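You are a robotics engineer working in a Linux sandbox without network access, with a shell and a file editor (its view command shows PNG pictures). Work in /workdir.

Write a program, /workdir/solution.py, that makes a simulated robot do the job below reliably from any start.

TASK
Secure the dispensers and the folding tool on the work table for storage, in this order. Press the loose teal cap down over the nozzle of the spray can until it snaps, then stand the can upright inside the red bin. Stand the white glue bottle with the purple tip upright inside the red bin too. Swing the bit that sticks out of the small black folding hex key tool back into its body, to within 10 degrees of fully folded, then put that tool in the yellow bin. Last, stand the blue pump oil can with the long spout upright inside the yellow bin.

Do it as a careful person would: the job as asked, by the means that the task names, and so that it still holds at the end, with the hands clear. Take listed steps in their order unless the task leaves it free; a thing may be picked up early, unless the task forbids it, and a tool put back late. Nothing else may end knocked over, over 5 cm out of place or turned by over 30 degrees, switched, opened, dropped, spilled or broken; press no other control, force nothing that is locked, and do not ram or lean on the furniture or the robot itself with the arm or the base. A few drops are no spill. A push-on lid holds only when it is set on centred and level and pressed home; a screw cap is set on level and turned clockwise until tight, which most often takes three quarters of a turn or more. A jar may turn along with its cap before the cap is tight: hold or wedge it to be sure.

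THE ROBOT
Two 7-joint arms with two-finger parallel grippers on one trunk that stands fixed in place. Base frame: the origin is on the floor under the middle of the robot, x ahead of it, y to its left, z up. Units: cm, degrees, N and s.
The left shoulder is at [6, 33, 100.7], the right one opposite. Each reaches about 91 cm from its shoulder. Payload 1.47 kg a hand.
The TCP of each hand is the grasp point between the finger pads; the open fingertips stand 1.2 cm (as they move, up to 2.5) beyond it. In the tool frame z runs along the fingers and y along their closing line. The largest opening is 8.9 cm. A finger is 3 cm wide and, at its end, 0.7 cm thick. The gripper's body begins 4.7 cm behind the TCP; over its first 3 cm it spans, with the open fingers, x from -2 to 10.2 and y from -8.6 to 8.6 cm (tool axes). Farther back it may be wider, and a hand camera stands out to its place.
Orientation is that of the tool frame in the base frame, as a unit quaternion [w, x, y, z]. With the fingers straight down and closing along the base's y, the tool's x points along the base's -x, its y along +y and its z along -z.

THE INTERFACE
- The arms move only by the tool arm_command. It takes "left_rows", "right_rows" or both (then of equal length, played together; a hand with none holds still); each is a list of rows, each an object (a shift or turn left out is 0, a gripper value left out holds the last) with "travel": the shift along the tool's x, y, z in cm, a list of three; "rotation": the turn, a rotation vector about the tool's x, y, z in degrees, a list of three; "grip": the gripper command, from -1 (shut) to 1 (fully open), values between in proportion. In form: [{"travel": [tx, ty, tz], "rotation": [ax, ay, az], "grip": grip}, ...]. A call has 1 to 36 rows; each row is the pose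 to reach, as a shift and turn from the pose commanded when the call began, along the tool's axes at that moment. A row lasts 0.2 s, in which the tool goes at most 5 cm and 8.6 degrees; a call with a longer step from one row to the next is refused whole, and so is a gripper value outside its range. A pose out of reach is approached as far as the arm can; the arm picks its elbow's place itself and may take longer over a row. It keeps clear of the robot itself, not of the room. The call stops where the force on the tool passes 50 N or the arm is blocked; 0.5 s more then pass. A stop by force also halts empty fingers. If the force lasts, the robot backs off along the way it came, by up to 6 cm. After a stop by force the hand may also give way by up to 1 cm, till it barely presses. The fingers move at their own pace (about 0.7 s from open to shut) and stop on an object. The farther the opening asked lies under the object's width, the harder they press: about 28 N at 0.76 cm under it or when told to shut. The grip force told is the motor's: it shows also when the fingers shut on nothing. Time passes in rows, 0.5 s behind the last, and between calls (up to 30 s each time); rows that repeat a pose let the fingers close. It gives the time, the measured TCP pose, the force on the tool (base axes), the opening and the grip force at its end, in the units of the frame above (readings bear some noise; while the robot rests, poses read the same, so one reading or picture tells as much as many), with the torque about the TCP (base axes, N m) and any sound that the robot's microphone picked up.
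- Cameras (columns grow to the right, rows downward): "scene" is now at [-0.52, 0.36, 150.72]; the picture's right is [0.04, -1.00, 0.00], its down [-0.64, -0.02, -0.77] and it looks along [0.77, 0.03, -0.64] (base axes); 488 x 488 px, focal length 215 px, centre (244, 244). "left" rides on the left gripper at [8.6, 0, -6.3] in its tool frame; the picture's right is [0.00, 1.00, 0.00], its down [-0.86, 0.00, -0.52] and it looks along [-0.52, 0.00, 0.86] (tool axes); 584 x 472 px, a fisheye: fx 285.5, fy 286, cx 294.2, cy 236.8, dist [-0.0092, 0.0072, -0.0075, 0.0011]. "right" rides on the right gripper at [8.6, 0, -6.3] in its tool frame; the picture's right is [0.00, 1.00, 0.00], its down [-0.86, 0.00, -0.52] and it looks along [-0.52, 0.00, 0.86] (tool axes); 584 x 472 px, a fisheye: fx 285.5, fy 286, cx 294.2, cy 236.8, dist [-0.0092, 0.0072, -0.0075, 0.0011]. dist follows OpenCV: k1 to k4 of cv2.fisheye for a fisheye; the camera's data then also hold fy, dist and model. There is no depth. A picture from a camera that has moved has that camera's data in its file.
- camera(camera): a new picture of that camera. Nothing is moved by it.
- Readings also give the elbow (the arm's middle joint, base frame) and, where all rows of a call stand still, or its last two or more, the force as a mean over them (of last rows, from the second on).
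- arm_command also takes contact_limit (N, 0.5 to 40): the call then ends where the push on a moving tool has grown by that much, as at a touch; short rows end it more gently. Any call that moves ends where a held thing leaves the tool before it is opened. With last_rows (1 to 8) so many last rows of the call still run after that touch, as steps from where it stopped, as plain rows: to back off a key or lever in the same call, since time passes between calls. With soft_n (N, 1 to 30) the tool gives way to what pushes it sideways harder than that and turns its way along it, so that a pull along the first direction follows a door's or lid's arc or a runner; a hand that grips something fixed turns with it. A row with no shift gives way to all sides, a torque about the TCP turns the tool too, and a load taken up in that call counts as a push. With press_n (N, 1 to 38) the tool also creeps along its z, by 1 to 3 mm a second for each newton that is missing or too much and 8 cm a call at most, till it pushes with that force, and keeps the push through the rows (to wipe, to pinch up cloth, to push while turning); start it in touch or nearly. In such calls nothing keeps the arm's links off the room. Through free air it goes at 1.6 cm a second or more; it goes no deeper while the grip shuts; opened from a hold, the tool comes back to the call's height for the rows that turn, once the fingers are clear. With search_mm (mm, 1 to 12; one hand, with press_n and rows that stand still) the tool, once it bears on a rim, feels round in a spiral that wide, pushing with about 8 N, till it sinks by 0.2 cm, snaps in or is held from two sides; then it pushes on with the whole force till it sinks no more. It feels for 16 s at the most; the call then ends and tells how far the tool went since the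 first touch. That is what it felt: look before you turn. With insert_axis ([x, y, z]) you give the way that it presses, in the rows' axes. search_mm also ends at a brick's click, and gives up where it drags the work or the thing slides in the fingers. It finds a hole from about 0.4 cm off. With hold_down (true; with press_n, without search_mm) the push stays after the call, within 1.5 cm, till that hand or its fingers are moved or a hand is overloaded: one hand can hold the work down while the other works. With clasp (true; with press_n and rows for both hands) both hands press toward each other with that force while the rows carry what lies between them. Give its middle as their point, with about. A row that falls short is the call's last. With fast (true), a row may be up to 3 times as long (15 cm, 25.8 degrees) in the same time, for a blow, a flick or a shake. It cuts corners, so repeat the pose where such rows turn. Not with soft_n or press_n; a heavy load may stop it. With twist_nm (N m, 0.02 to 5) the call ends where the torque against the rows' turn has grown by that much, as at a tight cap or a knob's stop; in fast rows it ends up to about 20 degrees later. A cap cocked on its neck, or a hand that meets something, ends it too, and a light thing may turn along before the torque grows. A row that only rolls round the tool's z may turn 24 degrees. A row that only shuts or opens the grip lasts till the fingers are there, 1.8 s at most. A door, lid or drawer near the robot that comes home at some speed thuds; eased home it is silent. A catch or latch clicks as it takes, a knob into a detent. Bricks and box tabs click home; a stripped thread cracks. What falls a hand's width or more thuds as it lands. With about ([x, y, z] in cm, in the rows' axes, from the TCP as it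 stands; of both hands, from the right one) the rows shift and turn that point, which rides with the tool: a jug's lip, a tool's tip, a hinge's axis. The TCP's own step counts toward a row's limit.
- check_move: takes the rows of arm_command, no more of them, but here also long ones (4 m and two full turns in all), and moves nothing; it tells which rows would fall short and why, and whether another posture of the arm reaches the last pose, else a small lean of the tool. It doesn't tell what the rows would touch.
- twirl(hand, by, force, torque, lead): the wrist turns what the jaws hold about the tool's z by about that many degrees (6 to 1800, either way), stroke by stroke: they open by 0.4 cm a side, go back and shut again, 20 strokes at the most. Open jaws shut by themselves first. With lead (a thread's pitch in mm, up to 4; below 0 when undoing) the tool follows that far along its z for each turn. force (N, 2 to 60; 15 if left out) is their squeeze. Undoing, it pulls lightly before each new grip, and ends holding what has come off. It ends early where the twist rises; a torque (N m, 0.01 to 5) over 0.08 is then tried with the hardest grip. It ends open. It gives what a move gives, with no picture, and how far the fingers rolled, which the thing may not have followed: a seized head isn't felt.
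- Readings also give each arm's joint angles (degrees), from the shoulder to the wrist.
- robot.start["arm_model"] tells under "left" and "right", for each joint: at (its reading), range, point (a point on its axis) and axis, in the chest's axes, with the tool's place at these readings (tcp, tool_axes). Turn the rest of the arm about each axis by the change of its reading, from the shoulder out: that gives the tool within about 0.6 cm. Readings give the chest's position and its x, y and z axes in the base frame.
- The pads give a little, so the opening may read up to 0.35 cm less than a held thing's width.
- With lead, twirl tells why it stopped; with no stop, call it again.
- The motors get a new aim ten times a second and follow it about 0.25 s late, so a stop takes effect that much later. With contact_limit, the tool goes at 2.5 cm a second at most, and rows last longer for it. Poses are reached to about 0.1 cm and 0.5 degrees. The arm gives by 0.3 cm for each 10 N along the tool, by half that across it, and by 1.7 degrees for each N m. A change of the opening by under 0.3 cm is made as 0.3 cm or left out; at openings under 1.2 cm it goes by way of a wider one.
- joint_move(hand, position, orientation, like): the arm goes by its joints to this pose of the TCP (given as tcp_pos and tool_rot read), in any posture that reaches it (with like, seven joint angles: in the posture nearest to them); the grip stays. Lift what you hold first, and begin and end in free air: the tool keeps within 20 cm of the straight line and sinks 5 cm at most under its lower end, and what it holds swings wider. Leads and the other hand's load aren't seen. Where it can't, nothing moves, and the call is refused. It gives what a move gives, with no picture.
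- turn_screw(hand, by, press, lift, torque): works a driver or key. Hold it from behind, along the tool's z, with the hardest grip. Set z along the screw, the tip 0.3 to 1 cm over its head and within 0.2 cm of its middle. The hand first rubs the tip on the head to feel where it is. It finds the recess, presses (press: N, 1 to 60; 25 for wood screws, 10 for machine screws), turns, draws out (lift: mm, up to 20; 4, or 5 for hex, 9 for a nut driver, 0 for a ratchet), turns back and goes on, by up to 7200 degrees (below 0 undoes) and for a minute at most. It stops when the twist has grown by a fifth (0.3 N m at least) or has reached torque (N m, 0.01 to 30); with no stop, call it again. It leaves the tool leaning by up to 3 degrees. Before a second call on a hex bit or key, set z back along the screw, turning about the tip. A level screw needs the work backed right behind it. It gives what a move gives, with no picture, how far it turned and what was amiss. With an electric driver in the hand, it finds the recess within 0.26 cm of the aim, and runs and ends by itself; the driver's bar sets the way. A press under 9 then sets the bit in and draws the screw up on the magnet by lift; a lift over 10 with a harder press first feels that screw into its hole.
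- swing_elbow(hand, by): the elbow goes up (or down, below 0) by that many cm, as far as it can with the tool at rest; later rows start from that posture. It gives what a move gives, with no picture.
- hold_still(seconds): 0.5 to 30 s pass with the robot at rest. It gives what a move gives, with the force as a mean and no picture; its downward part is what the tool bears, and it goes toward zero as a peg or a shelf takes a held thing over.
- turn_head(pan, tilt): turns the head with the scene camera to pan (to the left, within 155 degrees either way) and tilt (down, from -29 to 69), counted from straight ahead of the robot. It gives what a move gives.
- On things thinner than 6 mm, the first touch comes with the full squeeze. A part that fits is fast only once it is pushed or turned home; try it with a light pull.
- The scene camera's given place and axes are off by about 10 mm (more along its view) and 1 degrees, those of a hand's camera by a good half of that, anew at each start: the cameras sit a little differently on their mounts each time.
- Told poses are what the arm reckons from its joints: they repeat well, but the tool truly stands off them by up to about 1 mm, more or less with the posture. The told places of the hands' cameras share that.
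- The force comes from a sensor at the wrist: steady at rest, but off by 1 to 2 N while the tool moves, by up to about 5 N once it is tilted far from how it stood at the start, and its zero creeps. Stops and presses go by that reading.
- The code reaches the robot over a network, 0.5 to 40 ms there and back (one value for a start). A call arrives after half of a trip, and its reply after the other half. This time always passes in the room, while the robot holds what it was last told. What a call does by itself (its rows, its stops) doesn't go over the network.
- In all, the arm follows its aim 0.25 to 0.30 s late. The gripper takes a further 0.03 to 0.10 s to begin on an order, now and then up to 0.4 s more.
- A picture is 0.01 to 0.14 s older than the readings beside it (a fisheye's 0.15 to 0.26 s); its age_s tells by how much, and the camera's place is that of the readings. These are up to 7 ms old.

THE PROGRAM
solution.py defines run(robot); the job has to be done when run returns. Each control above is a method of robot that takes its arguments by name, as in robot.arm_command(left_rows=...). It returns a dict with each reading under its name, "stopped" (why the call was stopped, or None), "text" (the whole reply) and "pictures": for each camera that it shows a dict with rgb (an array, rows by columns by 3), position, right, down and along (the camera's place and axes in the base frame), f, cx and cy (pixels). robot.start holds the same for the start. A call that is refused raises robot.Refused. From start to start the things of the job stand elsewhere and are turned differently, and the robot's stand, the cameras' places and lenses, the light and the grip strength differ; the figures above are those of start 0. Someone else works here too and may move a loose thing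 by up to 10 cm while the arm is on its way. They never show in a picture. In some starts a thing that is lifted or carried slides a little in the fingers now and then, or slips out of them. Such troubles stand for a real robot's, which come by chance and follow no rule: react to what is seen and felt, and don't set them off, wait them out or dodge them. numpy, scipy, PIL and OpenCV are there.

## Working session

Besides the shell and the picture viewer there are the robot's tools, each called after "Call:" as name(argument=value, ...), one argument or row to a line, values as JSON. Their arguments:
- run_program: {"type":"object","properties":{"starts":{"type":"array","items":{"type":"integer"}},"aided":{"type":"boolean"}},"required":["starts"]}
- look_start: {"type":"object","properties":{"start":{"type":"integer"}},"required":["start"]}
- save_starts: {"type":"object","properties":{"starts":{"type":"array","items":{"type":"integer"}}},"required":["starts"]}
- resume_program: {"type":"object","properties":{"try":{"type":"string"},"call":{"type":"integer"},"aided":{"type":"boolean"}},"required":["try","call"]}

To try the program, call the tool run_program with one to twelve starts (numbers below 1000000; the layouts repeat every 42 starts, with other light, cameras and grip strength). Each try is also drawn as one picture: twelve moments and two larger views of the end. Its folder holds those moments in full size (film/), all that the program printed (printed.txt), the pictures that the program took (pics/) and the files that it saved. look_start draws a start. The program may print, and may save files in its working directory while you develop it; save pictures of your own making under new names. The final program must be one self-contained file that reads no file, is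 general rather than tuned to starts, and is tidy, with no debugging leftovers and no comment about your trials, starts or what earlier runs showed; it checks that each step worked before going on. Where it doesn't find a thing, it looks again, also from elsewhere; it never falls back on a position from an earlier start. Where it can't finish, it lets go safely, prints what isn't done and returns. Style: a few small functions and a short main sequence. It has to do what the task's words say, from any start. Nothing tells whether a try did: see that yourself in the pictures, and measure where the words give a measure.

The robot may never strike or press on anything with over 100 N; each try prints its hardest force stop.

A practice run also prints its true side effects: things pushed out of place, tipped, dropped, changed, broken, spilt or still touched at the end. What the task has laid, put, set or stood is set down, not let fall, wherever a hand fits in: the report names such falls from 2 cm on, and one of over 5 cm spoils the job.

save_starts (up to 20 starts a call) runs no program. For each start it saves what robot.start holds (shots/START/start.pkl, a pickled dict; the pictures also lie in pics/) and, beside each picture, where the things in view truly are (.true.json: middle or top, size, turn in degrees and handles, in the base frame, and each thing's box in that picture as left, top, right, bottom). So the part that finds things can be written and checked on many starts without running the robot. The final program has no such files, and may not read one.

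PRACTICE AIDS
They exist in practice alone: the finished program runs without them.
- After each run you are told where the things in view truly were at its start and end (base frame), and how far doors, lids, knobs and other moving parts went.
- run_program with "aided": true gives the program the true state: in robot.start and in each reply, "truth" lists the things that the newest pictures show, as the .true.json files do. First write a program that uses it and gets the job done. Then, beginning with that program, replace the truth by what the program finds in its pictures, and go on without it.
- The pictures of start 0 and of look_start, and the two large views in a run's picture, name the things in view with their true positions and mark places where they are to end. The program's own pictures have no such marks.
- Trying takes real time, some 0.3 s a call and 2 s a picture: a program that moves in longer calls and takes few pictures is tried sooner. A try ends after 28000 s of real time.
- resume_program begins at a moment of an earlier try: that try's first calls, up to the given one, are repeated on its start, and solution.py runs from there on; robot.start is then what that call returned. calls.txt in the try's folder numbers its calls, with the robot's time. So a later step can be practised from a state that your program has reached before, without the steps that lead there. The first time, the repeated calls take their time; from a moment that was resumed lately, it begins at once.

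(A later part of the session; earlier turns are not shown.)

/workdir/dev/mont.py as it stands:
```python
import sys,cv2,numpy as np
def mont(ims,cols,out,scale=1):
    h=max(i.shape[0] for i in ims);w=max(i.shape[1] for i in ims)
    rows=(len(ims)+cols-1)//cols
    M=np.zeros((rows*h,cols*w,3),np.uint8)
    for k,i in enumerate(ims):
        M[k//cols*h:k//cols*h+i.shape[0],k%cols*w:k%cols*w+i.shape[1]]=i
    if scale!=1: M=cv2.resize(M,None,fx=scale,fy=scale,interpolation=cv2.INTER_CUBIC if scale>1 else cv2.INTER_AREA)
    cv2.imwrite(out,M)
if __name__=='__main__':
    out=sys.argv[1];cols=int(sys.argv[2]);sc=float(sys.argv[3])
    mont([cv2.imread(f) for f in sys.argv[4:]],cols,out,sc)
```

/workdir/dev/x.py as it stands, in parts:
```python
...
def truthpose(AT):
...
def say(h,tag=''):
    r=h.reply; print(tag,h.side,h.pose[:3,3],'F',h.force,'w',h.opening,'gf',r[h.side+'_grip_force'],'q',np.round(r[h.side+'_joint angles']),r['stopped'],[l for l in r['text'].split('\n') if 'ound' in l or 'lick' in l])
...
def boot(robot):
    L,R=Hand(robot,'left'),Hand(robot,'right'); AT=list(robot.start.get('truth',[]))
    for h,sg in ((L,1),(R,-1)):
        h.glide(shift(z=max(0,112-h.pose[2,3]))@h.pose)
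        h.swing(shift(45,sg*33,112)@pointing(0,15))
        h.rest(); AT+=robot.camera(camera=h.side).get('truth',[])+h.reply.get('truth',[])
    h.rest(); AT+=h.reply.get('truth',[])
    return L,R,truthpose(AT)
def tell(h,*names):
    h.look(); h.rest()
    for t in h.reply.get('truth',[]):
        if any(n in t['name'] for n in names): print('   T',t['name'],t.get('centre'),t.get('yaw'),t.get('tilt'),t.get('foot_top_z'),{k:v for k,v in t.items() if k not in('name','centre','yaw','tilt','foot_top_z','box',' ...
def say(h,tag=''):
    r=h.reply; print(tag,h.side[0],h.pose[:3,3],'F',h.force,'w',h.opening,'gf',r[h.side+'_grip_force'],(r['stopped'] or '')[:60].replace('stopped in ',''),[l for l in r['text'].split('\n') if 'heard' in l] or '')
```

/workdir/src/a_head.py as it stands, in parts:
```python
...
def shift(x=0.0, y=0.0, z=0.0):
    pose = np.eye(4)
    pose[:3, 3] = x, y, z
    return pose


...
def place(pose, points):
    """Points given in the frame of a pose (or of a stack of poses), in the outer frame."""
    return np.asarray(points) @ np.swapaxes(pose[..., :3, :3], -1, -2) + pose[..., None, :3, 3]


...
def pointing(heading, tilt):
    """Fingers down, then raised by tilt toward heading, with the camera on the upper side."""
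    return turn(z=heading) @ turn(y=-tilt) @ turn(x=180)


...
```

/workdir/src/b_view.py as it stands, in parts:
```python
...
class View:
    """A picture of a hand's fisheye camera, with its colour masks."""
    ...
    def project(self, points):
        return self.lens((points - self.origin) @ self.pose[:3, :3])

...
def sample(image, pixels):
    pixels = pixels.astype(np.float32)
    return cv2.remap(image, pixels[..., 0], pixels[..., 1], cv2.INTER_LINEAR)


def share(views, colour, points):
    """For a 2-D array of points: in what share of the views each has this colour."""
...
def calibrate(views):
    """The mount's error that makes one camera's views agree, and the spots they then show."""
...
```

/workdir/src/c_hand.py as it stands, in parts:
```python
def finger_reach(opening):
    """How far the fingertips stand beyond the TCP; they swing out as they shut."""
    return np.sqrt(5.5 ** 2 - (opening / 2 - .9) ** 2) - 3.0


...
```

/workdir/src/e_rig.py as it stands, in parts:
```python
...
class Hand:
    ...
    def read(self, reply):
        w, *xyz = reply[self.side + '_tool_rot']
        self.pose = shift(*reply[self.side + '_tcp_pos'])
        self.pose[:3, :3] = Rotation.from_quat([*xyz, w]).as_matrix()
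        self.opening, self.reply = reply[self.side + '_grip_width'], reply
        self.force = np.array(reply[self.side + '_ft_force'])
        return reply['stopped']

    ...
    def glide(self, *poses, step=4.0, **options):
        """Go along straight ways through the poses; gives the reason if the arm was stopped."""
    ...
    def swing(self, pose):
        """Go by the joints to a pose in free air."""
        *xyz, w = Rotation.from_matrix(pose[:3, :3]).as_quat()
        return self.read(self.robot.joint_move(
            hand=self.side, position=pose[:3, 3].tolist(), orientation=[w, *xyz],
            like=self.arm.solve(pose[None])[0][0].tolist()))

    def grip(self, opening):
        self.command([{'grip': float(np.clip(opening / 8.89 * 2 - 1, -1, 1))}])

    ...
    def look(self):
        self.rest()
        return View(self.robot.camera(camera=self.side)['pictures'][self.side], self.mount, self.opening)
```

```bash
cd /workdir; cut -c1-130 runs/012_start1/printed.txt | sed -e "s/None None None.*'now'/ /" | head -24; grep -o "'now': [-0-9.]*" runs/012_start1/printed.txt | tr '\n' ' '; ls runs/012_start1/pics/*.png | xargs -n1 basename | tr '\n' ' '; cd runs/012_start1/pics; l=($(ls *_left.png)); r=($(ls *_right.png)); python ../../../dev/mont.py /workdir/dev/m.png 3 0.8 ${l[2]} ${l[3]} ${l[4]} ${l[5]} ${r[2]} ${r[3]} ${r[9]} ${r[-2]} ${r[-1]}
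```

```text
down l [65.27 11.4  74.33] F [0.1 0.  0.3] w 6.19 gf 0.0  
grip l [65.35 11.33 74.32] F [-0.2  1.   1.9] w 4.09 gf 28.2  
up l [ 65.34  11.3  104.3 ] F [ 0.   0.  -1.2] w 4.09 gf 28.0  
   T fold-out cross-head bit [67.3, 15.5, 102.4] None None None {'moves': 'turns', 'axis': [0.92, -0.39, 0.0], 'pivot': [66.5, 13.
   T folding hex key tool [65.1, 10.7, 102.5] -23.0 1 [101.3, 103.7] {}
((52, 0, 112), -70, 60, 0) 29.587211711268537
 l [ 52.06  -0.   112.01] F [-0.3 -1.  -0.8] w 4.09 gf 27.5  
 r [ 53.67  -4.8  118.36] F [-0.2 -0.2  0.4] w 0.0 gf 22.9  
   T fold-out cross-head bit [53.3, -4.0, 114.9] None None None {'moves': 'turns', 'axis': [-0.94, -0.34, 0.0], 'pivot': [52.8, -2
 r [ 54.17  -6.08 117.62] F [0.  0.3 0.2] w 0.0 gf 22.7  
   T fold-out cross-head bit [53.3, -4.4, 114.3] None None None {'moves': 'turns', 'axis': [-0.94, -0.34, 0.0], 'pivot': [52.8, -2
 r [ 54.58  -6.99 116.63] F [-0.3  0.4  0.8] w 0.0 gf 22.2  
   T fold-out cross-head bit [53.4, -4.6, 113.7] None None None {'moves': 'turns', 'axis': [-0.94, -0.34, 0.0], 'pivot': [52.8, -2
 r [ 54.72  -7.59 115.48] F [-0.2 -0.3  0.3] w 0.0 gf 22.4  
   T fold-out cross-head bit [53.4, -4.6, 113.1] None None None {'moves': 'turns', 'axis': [-0.94, -0.34, 0.0], 'pivot': [52.8, -2
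 r [ 54.82  -7.7  114.02] F [-0.3 -0.4  0. ] w 0.0 gf 22.4  
   T fold-out cross-head bit [53.4, -4.4, 112.5] None None None {'moves': 'turns', 'axis': [-0.94, -0.34, 0.0], 'pivot': [52.8, -2
 r [ 54.69  -7.41 112.71] F [-0.3 -1.1  0.1] w 0.0 gf 22.3  
   T fold-out cross-head bit [53.3, -4.1, 112.0] None None None {'moves': 'turns', 'axis': [-0.94, -0.34, 0.0], 'pivot': [52.8, -2
 r [ 54.37  -6.58 110.68] F [-0.1 -0.6  0.5] w 0.0 gf 23.1  
   T fold-out cross-head bit [53.0, -3.5, 111.6] None None None {'moves': 'turns', 'axis': [-0.94, -0.34, 0.0], 'pivot': [52.8, -2
 r [ 54.04  -5.4  109.04] F [ 0.2 -0.5  0.6] w 0.0 gf 22.1  
   T fold-out cross-head bit [52.8, -2.9, 111.5] None None None {'moves': 'turns', 'axis': [-0.94, -0.34, 0.0], 'pivot': [52.8, -2
[-3.64 -0.02 -2.32] r [ 53.88  -5.14 109.14] F [ 0.2 -1.4  0. ] w 0.0 gf 23.1  
'now': 178.0 'now': 171.7 'now': 149.4 'now': 128.6 'now': 110.7 'now': 92.2 'now': 76.0 'now': 52.9 'now': 33.8 'now': 29.9 'now': 24.4 'now': 18.7 'now': 14.8 'now': 9.7 'now': 0.8 'now': -0.0 'now': -0.0 'now': 0.0 000_left.png 000_right.png 000_scene.png 005_left.png 010_right.png 017_left.png 023_left.png 030_right.png 035_right.png 037_left.png 041_right.png 045_right.png 050_right.png 055_right.png 059_right.png 064_right.png 069_right.png 073_right.png 078_right.png 082_right.png 087_right.png 091_right.png 096_right.png 100_right.png 105_right.png 109_right.png 114_right.png 117_left.png 
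```

View /workdir/dev/m.png

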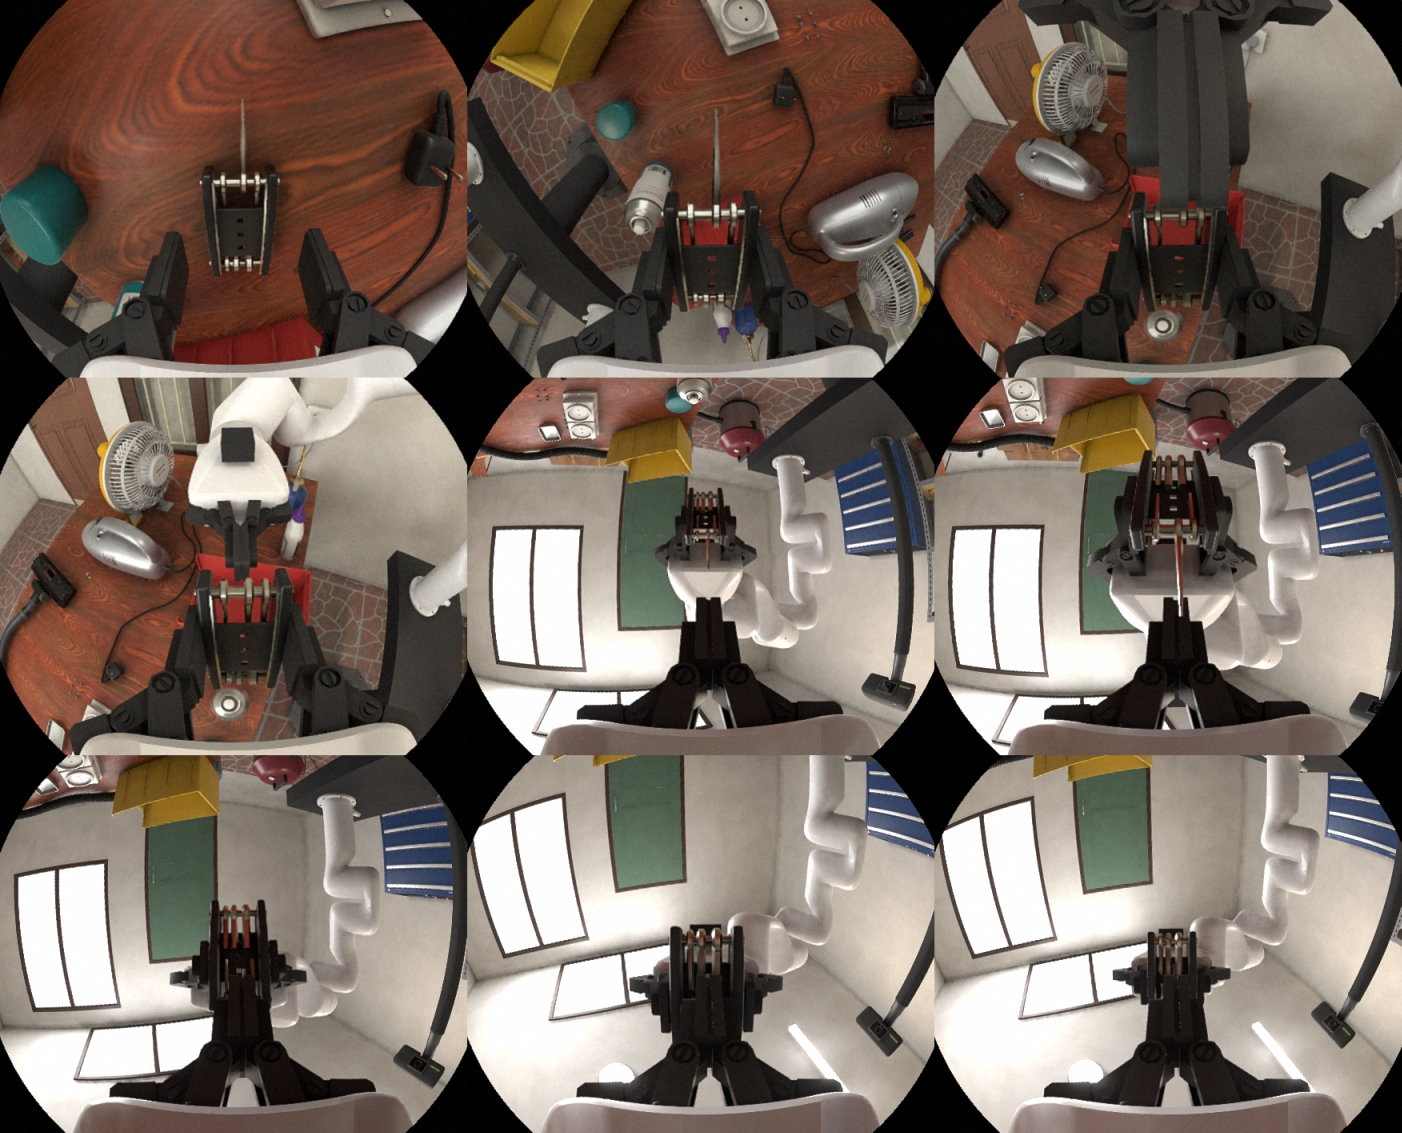

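```bash
cd /workdir; cat dev/t_oil.py | head -40; cat > solution.py <<'E'
exec(open('/workdir/dev/x.py').read())
def low(w,t): return finger_reach(w)*np.cos(np.radians(t))+1.5*abs(np.sin(np.radians(t)))
def trial(H,name,g,op):
    H.swing(shift(z=22)@g); H.grip(op); H.glide(shift(z=8)@g); H.look()
    H.glide(g,contact_limit=6,step=1); say(H,'down'); H.look()
    H.grip(0); say(H,'grip'); tell(H,name); g=H.pose
    H.glide(shift(z=2)@g,step=1); say(H,'up'); tell(H,name)
    H.glide(shift(z=10)@g,shift(-6,0,10)@g,shift(z=10)@g,shift(z=2)@g,step=3); say(H,'moved'); tell(H,name)
    H.glide(shift(z=-1)@g,contact_limit=3,step=.4); say(H,'set')
    H.grip(op); H.glide(shift(z=22)@g,step=2); tell(H,name)
def run(robot):
    L,R,T=boot(robot)
    trial(R,'glue',shift(*T['glue'][:3,3])@shift(z=12.9+low(3,0))@pointing(0,0),5.5)
    O=T['oil can']
    trial(R,'oil',O@shift(.5,0,9.55+low(3.9,35))@pointing(180,35),5.8)
    trial(R,'oil',O@shift(-1.5,0,14+low(.8,20))@pointing(180,20),3.5)
    trial(R,'oil',O@shift(-1.5,0,14+low(.8,0))@pointing(0,0),3.5)
E
```

```text
import sys,pickle,time,json,glob
exec(''.join(open(f).read() for f in sorted(glob.glob('src/[a-d]_*.py'))))
from scipy.spatial import cKDTree
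np.set_printoptions(precision=2,suppress=True,linewidth=170)
def poly(P,r):
    P=np.array(P,float); return [(np.linspace(a,b,12),r) for a,b in zip(P,P[1:])]
def strap(P,hw):
    P=np.array(P,float); return np.vstack([np.linspace(a,b,12)+[0,y,0] for a,b in zip(P,P[1:]) for y in np.linspace(-hw,hw,5)])
sp=np.vstack([p for p,r in poly([(0,0,12.9),(-.4,0,13.8),*SPOUT],0)])
lever=strap([(.8,0,12.7),(3,0,13),(5,0,12.4),(6.3,0,11.3)],.65)
handle=strap([(2,0,10.7),(5.5,0,10.3),(6.5,0,9),(6.5,0,2.5)],.65)
body=np.vstack([lathe((r,z)) for r,z in zip(np.linspace(3.9,2,10),np.linspace(7.2,9.3,10))])
collar=np.vstack([lathe((r,z)) for r,z in [(1.95,9.4),(1.95,10.2),(1.95,11.1),(1.4,11.2),(.85,11.5),(.85,12.9)]])
def hull_dist(parts,P):
    d=np.full(len(P),9.)
    for part in parts:
        eq=ConvexHull(part).equations; d=np.minimum(d,(P@eq[:,:3].T+eq[:,3]).max(1))
    return d.min()
def clr(G,w,skip=()):
    I=np.linalg.inv(G); parts=hand_parts(w)
    return min(hull_dist(parts,place(I,P))-r for n,P,r in (('sp',sp,.4),('lever',lever,.1),('handle',handle,.1),('body',body,0),('collar',collar,0)) if n not in skip)
def low(w,t): return finger_reach(w)*np.cos(np.radians(t))+1.5*abs(np.sin(np.radians(t)))
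if __name__=='__main__':
  print('collar: rows phi (heading 180+phi = from handle side); cols tilt; best (clear,back)')
  for phi in (0,15,25,35,45):
    row=[]
    for t in (-30,-15,0,10,20,30,40,50,60):
        best=(-9,)
        for back in (0,.5,1,1.5,2):
            G=turn(z=180+phi)@shift(-back,0,9.55+low(3.9,t))@pointing(0,t)
            if t<0: G=turn(z=phi)@shift(back,0,9.55+low(3.9,t))@pointing(0,t)
            # pad must cover the collar's middle
            q=place(np.linalg.inv(G),[[0,0,10.5]])[0]
            if abs(q[0])>1.0 or q[2]>finger_reach(3.9)-.5: continue
            c=min([clr(G,3.9,('collar','body'))]+[clr(shift(z=dz)@G,5.8,('collar',)) for dz in (0,1,2,4)])
            best=max(best,(round(float(c),1),back))
        row.append(best)
    print(phi,row)
  print('spout root')
  for hd in (0,180):
```

Call:
run_program(
  starts=[24],
  aided=true,
)

```text
start 24: the program ran to its end; ended at 137 s after 113 calls; force stops 0; side effects: none; picture: runs/013_start24/film.png
truly, at the start (base frame, cm): contact cleaner can middle [54.6, 1.8, 79.6], turned 89.0 degrees; glue bottle middle [66.2, -35.0, 80.2], turned -174.0 degrees; folding hex key tool middle [70.9, 12.5, 72.6], turned -30.0 degrees; parts bin middle [63.1, 36.5, 77.7], turned 100.0 degrees; oil can middle [54.2, -42.8, 80.8], turned 101.0 degrees; parts bin top [63.1, 36.5, 71.9], turned 100.0 degrees; lid middle [57.0, 18.0, 73.8], turned 90.0 degrees
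truly, at the end (base frame, cm): contact cleaner can middle [54.6, 1.8, 79.6], turned 89.0 degrees; parts bin top [64.4, -18.0, 71.9], turned -170.0 degrees; glue bottle middle [66.1, -35.0, 80.2], turned -174.0 degrees; fold-out cross-head bit middle [73.7, 17.0, 72.5], turned to 178.0 degrees (shut 0.0, open 180.0); folding hex key tool middle [70.9, 12.5, 72.6], turned -30.0 degrees; parts bin middle [63.1, 36.5, 77.7], turned 100.0 degrees; oil can middle [54.2, -43.0, 80.8], turned 101.0 degrees; parts bin top [63.1, 36.5, 71.9], turned 100.0 degrees; grey fan plug middle [55.0, -77.5, 93.0], turned 180.0 degrees; spare nozzle wheel middle [63.9, -26.4, 72.4], turned -170.0 degrees; lid middle [57.0, 18.0, 73.8], turned 90.0 degrees; parts bin middle [64.4, -18.0, 77.7], turned -170.0 degrees; spare nozzle wheel middle [69.2, -24.7, 72.4], turned -170.0 degrees
truly, parts that move: fold-out cross-head bit turns from 0 (shut) to 180 (open) degrees: 178 at the start, 178 to 178 on the way, 178 at the end; fan rotor turns from 0 (shut) to 360 (open) degrees: -0 at the start, -0 to -0 on the way, -0 at the end
down r [ 66.18 -34.96  86.85] F [ 0.4 -0.1  0.2] w 5.49 gf 0.1  
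grip r [ 66.16 -34.96  86.84] F [ 0.  -0.3  0.2] w 2.9 gf 28.5  
   T glue bottle [66.2, -35.0, 80.3] -174.0 0 [71.5, 89.0] {}
up r [ 66.2  -34.99  88.8 ] F [-0.1 -0.2 -2.6] w 2.9 gf 27.9  
   T glue bottle [66.2, -35.0, 82.3] -174.0 0 [73.6, 91.1] {}
moved r [ 66.11 -34.92  88.78] F [ 0.2 -0.2 -2.4] w 2.9 gf 28.0  
   T glue bottle [66.1, -34.9, 82.2] -174.0 0 [73.5, 91.0] {}
set r [ 66.21 -34.9   86.85] F [ 0.4 -0.9 -1.5] w 2.9 gf 27.6 row 8 (right hand): the force on the tool changed 
   T glue bottle [66.1, -35.0, 80.2] -174.0 0 [71.5, 89.0] {}
down r [ 53.53 -39.41  83.93] F [ 0.  -0.7 -0.4] w 5.77 gf 0.1  
grip r [ 53.49 -39.37  83.94] F [ 1.9 -0.2 -0.2] w 3.95 gf 27.3  
   T oil can [54.1, -42.8, 80.8] 101.0 0 [71.5, 90.1] {}
up r [ 53.51 -39.45  85.9 ] F [-0.4 -0.6 -4.4] w 3.95 gf 28.0  
   T oil can [54.1, -42.9, 82.8] 101.0 0 [73.5, 92.1] {}
moved r [ 53.52 -39.33  85.98] F [ 0.1 -0.3 -3.2] w 3.95 gf 27.7  
   T oil can [54.1, -42.8, 82.9] 101.0 0 [73.5, 92.2] {}
set r [ 53.45 -39.44  83.93] F [ 0.3 -0.9 -2.5] w 3.95 gf 28.0 row 8 (right hand): the force on the tool changed 
   T oil can [54.1, -42.8, 80.8] 101.0 0 [71.5, 90.1] {}
down r [ 53.97 -41.45  88.4 ] F [ 0.3 -0.4 -0.2] w 3.53 gf 0.1  
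grip r [ 53.95 -41.44  88.41] F [-0.6 -0.7 -0.2] w 0.88 gf 28.1  
   T oil can [54.2, -42.8, 80.8] 101.0 0 [71.5, 90.1] {}
up r [ 53.99 -41.4   90.36] F [ 0.2 -0.5 -3.3] w 0.88 gf 27.5  
   T oil can [54.2, -42.8, 82.8] 101.0 0 [73.4, 92.1] {}
moved r [ 53.96 -41.42  90.44] F [-0.1 -0.3 -3.7] w 0.88 gf 27.7  
   T oil can [54.2, -42.9, 82.9] 101.0 1 [73.5, 92.3] {}
set r [ 53.95 -41.48  88.4 ] F [-0.6 -0.7 -2.2] w 0.88 gf 27.9 row 8 (right hand): the force on the tool changed 
   T oil can [54.2, -42.9, 80.8] 101.0 0 [71.5, 90.1] {}
down r [ 53.92 -41.49  87.91] F [ 0.5 -0.8  0.2] w 3.43 gf 0.0  
grip r [ 53.93 -41.49  87.94] F [ 0.5 -0.4  0.3] w 0.88 gf 28.1  
   T oil can [54.2, -42.9, 80.8] 101.0 0 [71.5, 90.1] {}
up r [ 53.9  -41.49  89.9 ] F [-0.1 -0.1 -3.8] w 0.88 gf 27.9  
   T oil can [54.2, -43.0, 82.8] 101.0 0 [73.4, 92.1] {}
moved r [ 53.93 -41.56  89.96] F [ 0.1 -1.6 -3.6] w 0.88 gf 27.7  
   T oil can [54.1, -43.0, 82.9] 101.0 0 [73.6, 92.2] {}
set r [ 53.93 -41.53  87.94] F [ 0.1 -0.5 -2.9] w 0.88 gf 28.2 row 8 (right hand): the force on the tool changed 
   T oil can [54.2, -43.0, 80.8] 101.0 0 [71.5, 90.1] {}
```

```bash
cd /workdir; cat > dev/t_carve.py <<'E'
exec(open('/workdir/dev/x.py').read())
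from mont import mont
ims=[]
for s in [0,8,17,26,27,30]:
    S,AT=pickle.load(open(f'runs/009_start{s}/S.pkl','rb')); T=truthpose(AT)
    V=[];P=[]
    for h in ('left','right'):
        vs=[View(x,np.zeros(6),8.9) for x in S if x['hand']==h]
        m,p=calibrate(vs); V+=vs; P.append(p)
    P=np.vstack(P); z=71.5
    x,y=np.meshgrid(np.arange(15,125,1.),np.arange(-90,75,1.),indexing='ij')
    wood=share(V,'wood',np.dstack([x,y,0*x+z]))
    H=np.zeros(x.shape)
    for v in V: v.masks['known']=np.max([v.masks[c] for c in('wood','red','teal','blue','purple')],0)
    for hh in range(2,36,2):
        sh=share(V,'known',np.dstack([x,y,0*x+z+hh])); H[sh<.08]=hh
    a=cv2.cvtColor((wood*255).astype(np.uint8),cv2.COLOR_GRAY2BGR); b=cv2.applyColorMap((H*7).astype(np.uint8),cv2.COLORMAP_JET)
    c=a//3
    for p in P[np.argsort(P[:,2])]:
        i,j=int(p[0]-15),int(p[1]+90)
        if 0<=i<110 and 0<=j<165 and p[2]>z+2: c[i,j]=cv2.applyColorMap(np.uint8([[min(255,(p[2]-z)*7)]]),cv2.COLORMAP_JET)[0,0]
    ims+=[cv2.resize(k[::-1,::-1],None,fx=2.6,fy=2.6,interpolation=0) for k in(a,b,c)]
mont(ims,3,'dev/m.png',1)
E
python dev/t_carve.py
```

```text
(no output)
```

View /workdir/dev/m.png

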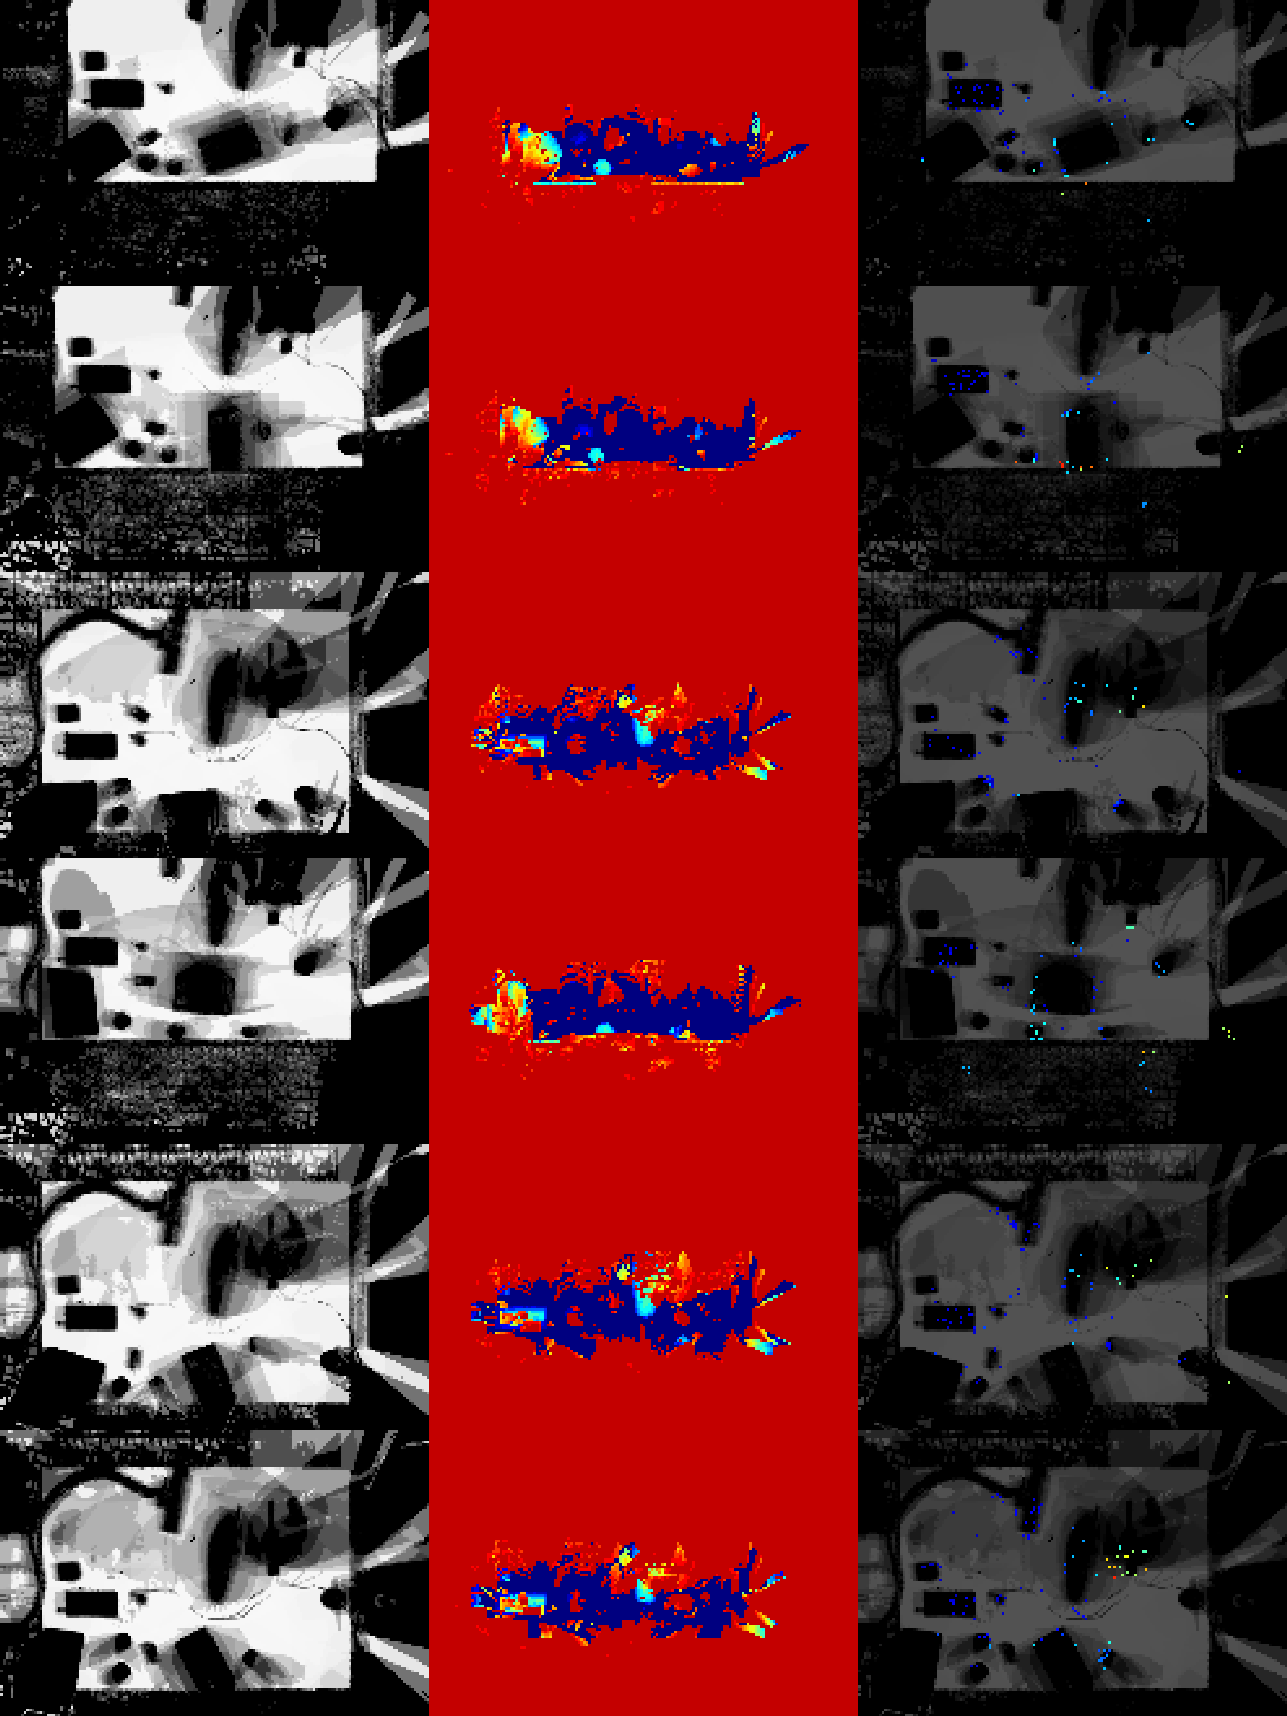

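```bash
cd /workdir; python - <<'E'
import pickle,numpy as np
for s in [0,17,26,30]:
    S,AT=pickle.load(open(f'runs/009_start{s}/S.pkl','rb')); D={}
    for t in AT: D[t['name']+('L' if t['name']=='parts bin' and t.get('centre',[0,0])[1]>20 else '')]=t
    c=np.array(D['lid']['centre']); print(s,c)
    for n,t in D.items():
        if 'size' in t and n not in('lid','parts bin','parts binL','glue bottle','oil can','contact cleaner can','folding hex key tool'): print('   ',n,np.round(np.array(t['centre'])-c,0)[:2],t['size'],t.get('yaw'),t.get('foot_top_z'))
E
python dev/mont.py dev/m.png 3 0.8 runs/009_start30/pics/*_right.png
```

```text
0 [62.  18.  73.8]
    spare nozzle wheel [  7. -40.] [3.1, 3.1, 1.1] -161.0 [71.9, 73.0]
17 [32.  28.  73.8]
    black hand vacuum plug [28. -8.] [3.6, 3.8, 3.9] -25.0 [71.5, 75.4]
    yellow desk fan [ 43. -58.] [28.0, 29.5, 13.2] 90.0 [71.5, 101.0]
    spare nozzle wheel [  3. -18.] [3.1, 3.1, 1.1] 5.0 [71.9, 73.0]
    silver hand vacuum [ 36. -37.] [12.5, 16.4, 21.5] 85.0 [71.5, 87.9]
    fan front grille [ 49. -58.] [19.6, 19.6, 2.0] 90.0 [77.2, 96.8]
    steel parts dish [38. 20.] [8.5, 6.5, 1.6] 94.0 [71.5, 73.1]
    grey fan plug [ -2. -96.] [3.6, 3.8, 3.9] -180.0 [91.1, 94.9]
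26 [62.  28.  73.8]
    grey fan plug [ -2. -96.] [3.6, 3.8, 3.9] 180.0 [91.1, 94.9]
    spare nozzle wheel [ 13. -24.] [3.1, 3.1, 1.1] -4.0 [71.9, 73.0]
    black hand vacuum plug [28. -8.] [3.6, 3.8, 3.9] -25.0 [71.5, 75.4]
30 [32.  28.  73.8]
    black hand vacuum plug [28. -8.] [3.6, 3.8, 3.9] -25.0 [71.5, 75.4]
    yellow desk fan [ 43. -58.] [28.0, 29.5, 13.2] 89.0 [71.5, 101.0]
    silver hand vacuum [ 36. -37.] [12.5, 16.4, 21.5] 85.0 [71.5, 87.9]
    steel parts dish [38. 20.] [8.5, 6.5, 1.6] 94.0 [71.5, 73.1]
    fan front grille [ 48. -58.] [19.6, 19.6, 2.0] 89.0 [77.2, 96.8]
    hand vacuum dust cup [ 53. -39.] [12.2, 10.4, 11.1] 85.0 [71.5, 82.0]
    grey fan plug [ -2. -96.] [3.6, 3.8, 3.9] 180.0 [91.1, 94.9]
    grit crumb by the sockets [31.  9.] [1.1, 0.8, 0.6] -122.0 [71.5, 72.1]
```

View /workdir/dev/m.png

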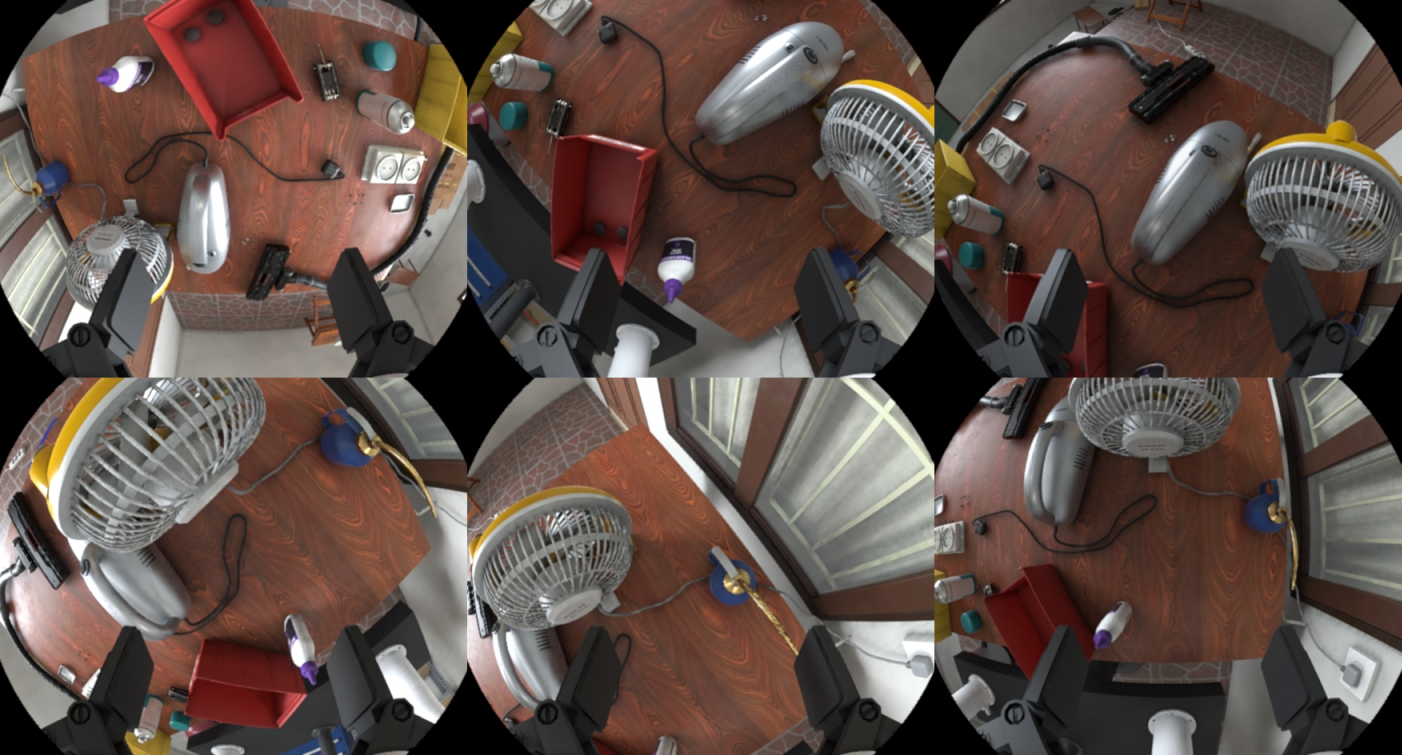

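```bash
cd /workdir; cat > dev/load.py <<'E'
exec(open('/workdir/dev/x.py').read())
from mont import mont
def survey(s):
    S,AT=pickle.load(open(f'/workdir/runs/009_start{s}/S.pkl','rb')); T=truthpose(AT)
    V=[]
    for h in ('left','right'):
        vs=[View(x,np.zeros(6),8.9) for x in S if x['hand']==h]
        calibrate(vs); V+=vs
    return V,T
def rectify(v,P,xr,zr,res=.05):
    x,z=np.meshgrid(np.arange(*xr,res),np.arange(*zr,res)[::-1])
    pts=place(P,np.dstack([x,0*x,z]))
    im=(sample(v.rgb,v.project(pts))[...,::-1]*255).astype(np.uint8).copy()
    for k in range(int(xr[0]),int(xr[1])+1):
        if k%2==0: cv2.line(im,(int((k-xr[0])/res),0),(int((k-xr[0])/res),6 if k else 20),(255,255,255))
    for k in range(int(zr[0]),int(zr[1])+1):
        if k%2==0: cv2.line(im,(0,int((zr[1]-k)/res)),(6 if k else 20,int((zr[1]-k)/res)),(255,255,255))
    return im
E
cat > dev/t1.py <<'E'
exec(open('/workdir/dev/load.py').read())
ims=[]
for s in (0,17,27):
    V,T=survey(s)
    for n in ('red bin','yellow bin'):
        best=[]
        for v in V:
            o=place(np.linalg.inv(T[n]),[v.origin])[0]; best.append(abs(o[1])/np.linalg.norm(o)*sample(v.seen,v.project(place(T[n],[[[11,0,8],[-11,0,8]]]))).min())
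        v=V[np.argmax(best)]; o=place(np.linalg.inv(T[n]),[v.origin])[0]
        ims.append(rectify(v,T[n]@shift(0,7.3*np.sign(o[1]),0),(-14,14),(-2,16)))
mont(ims,2,'dev/m.png',1)
E
python dev/t1.py
```

```text
(no output)
```

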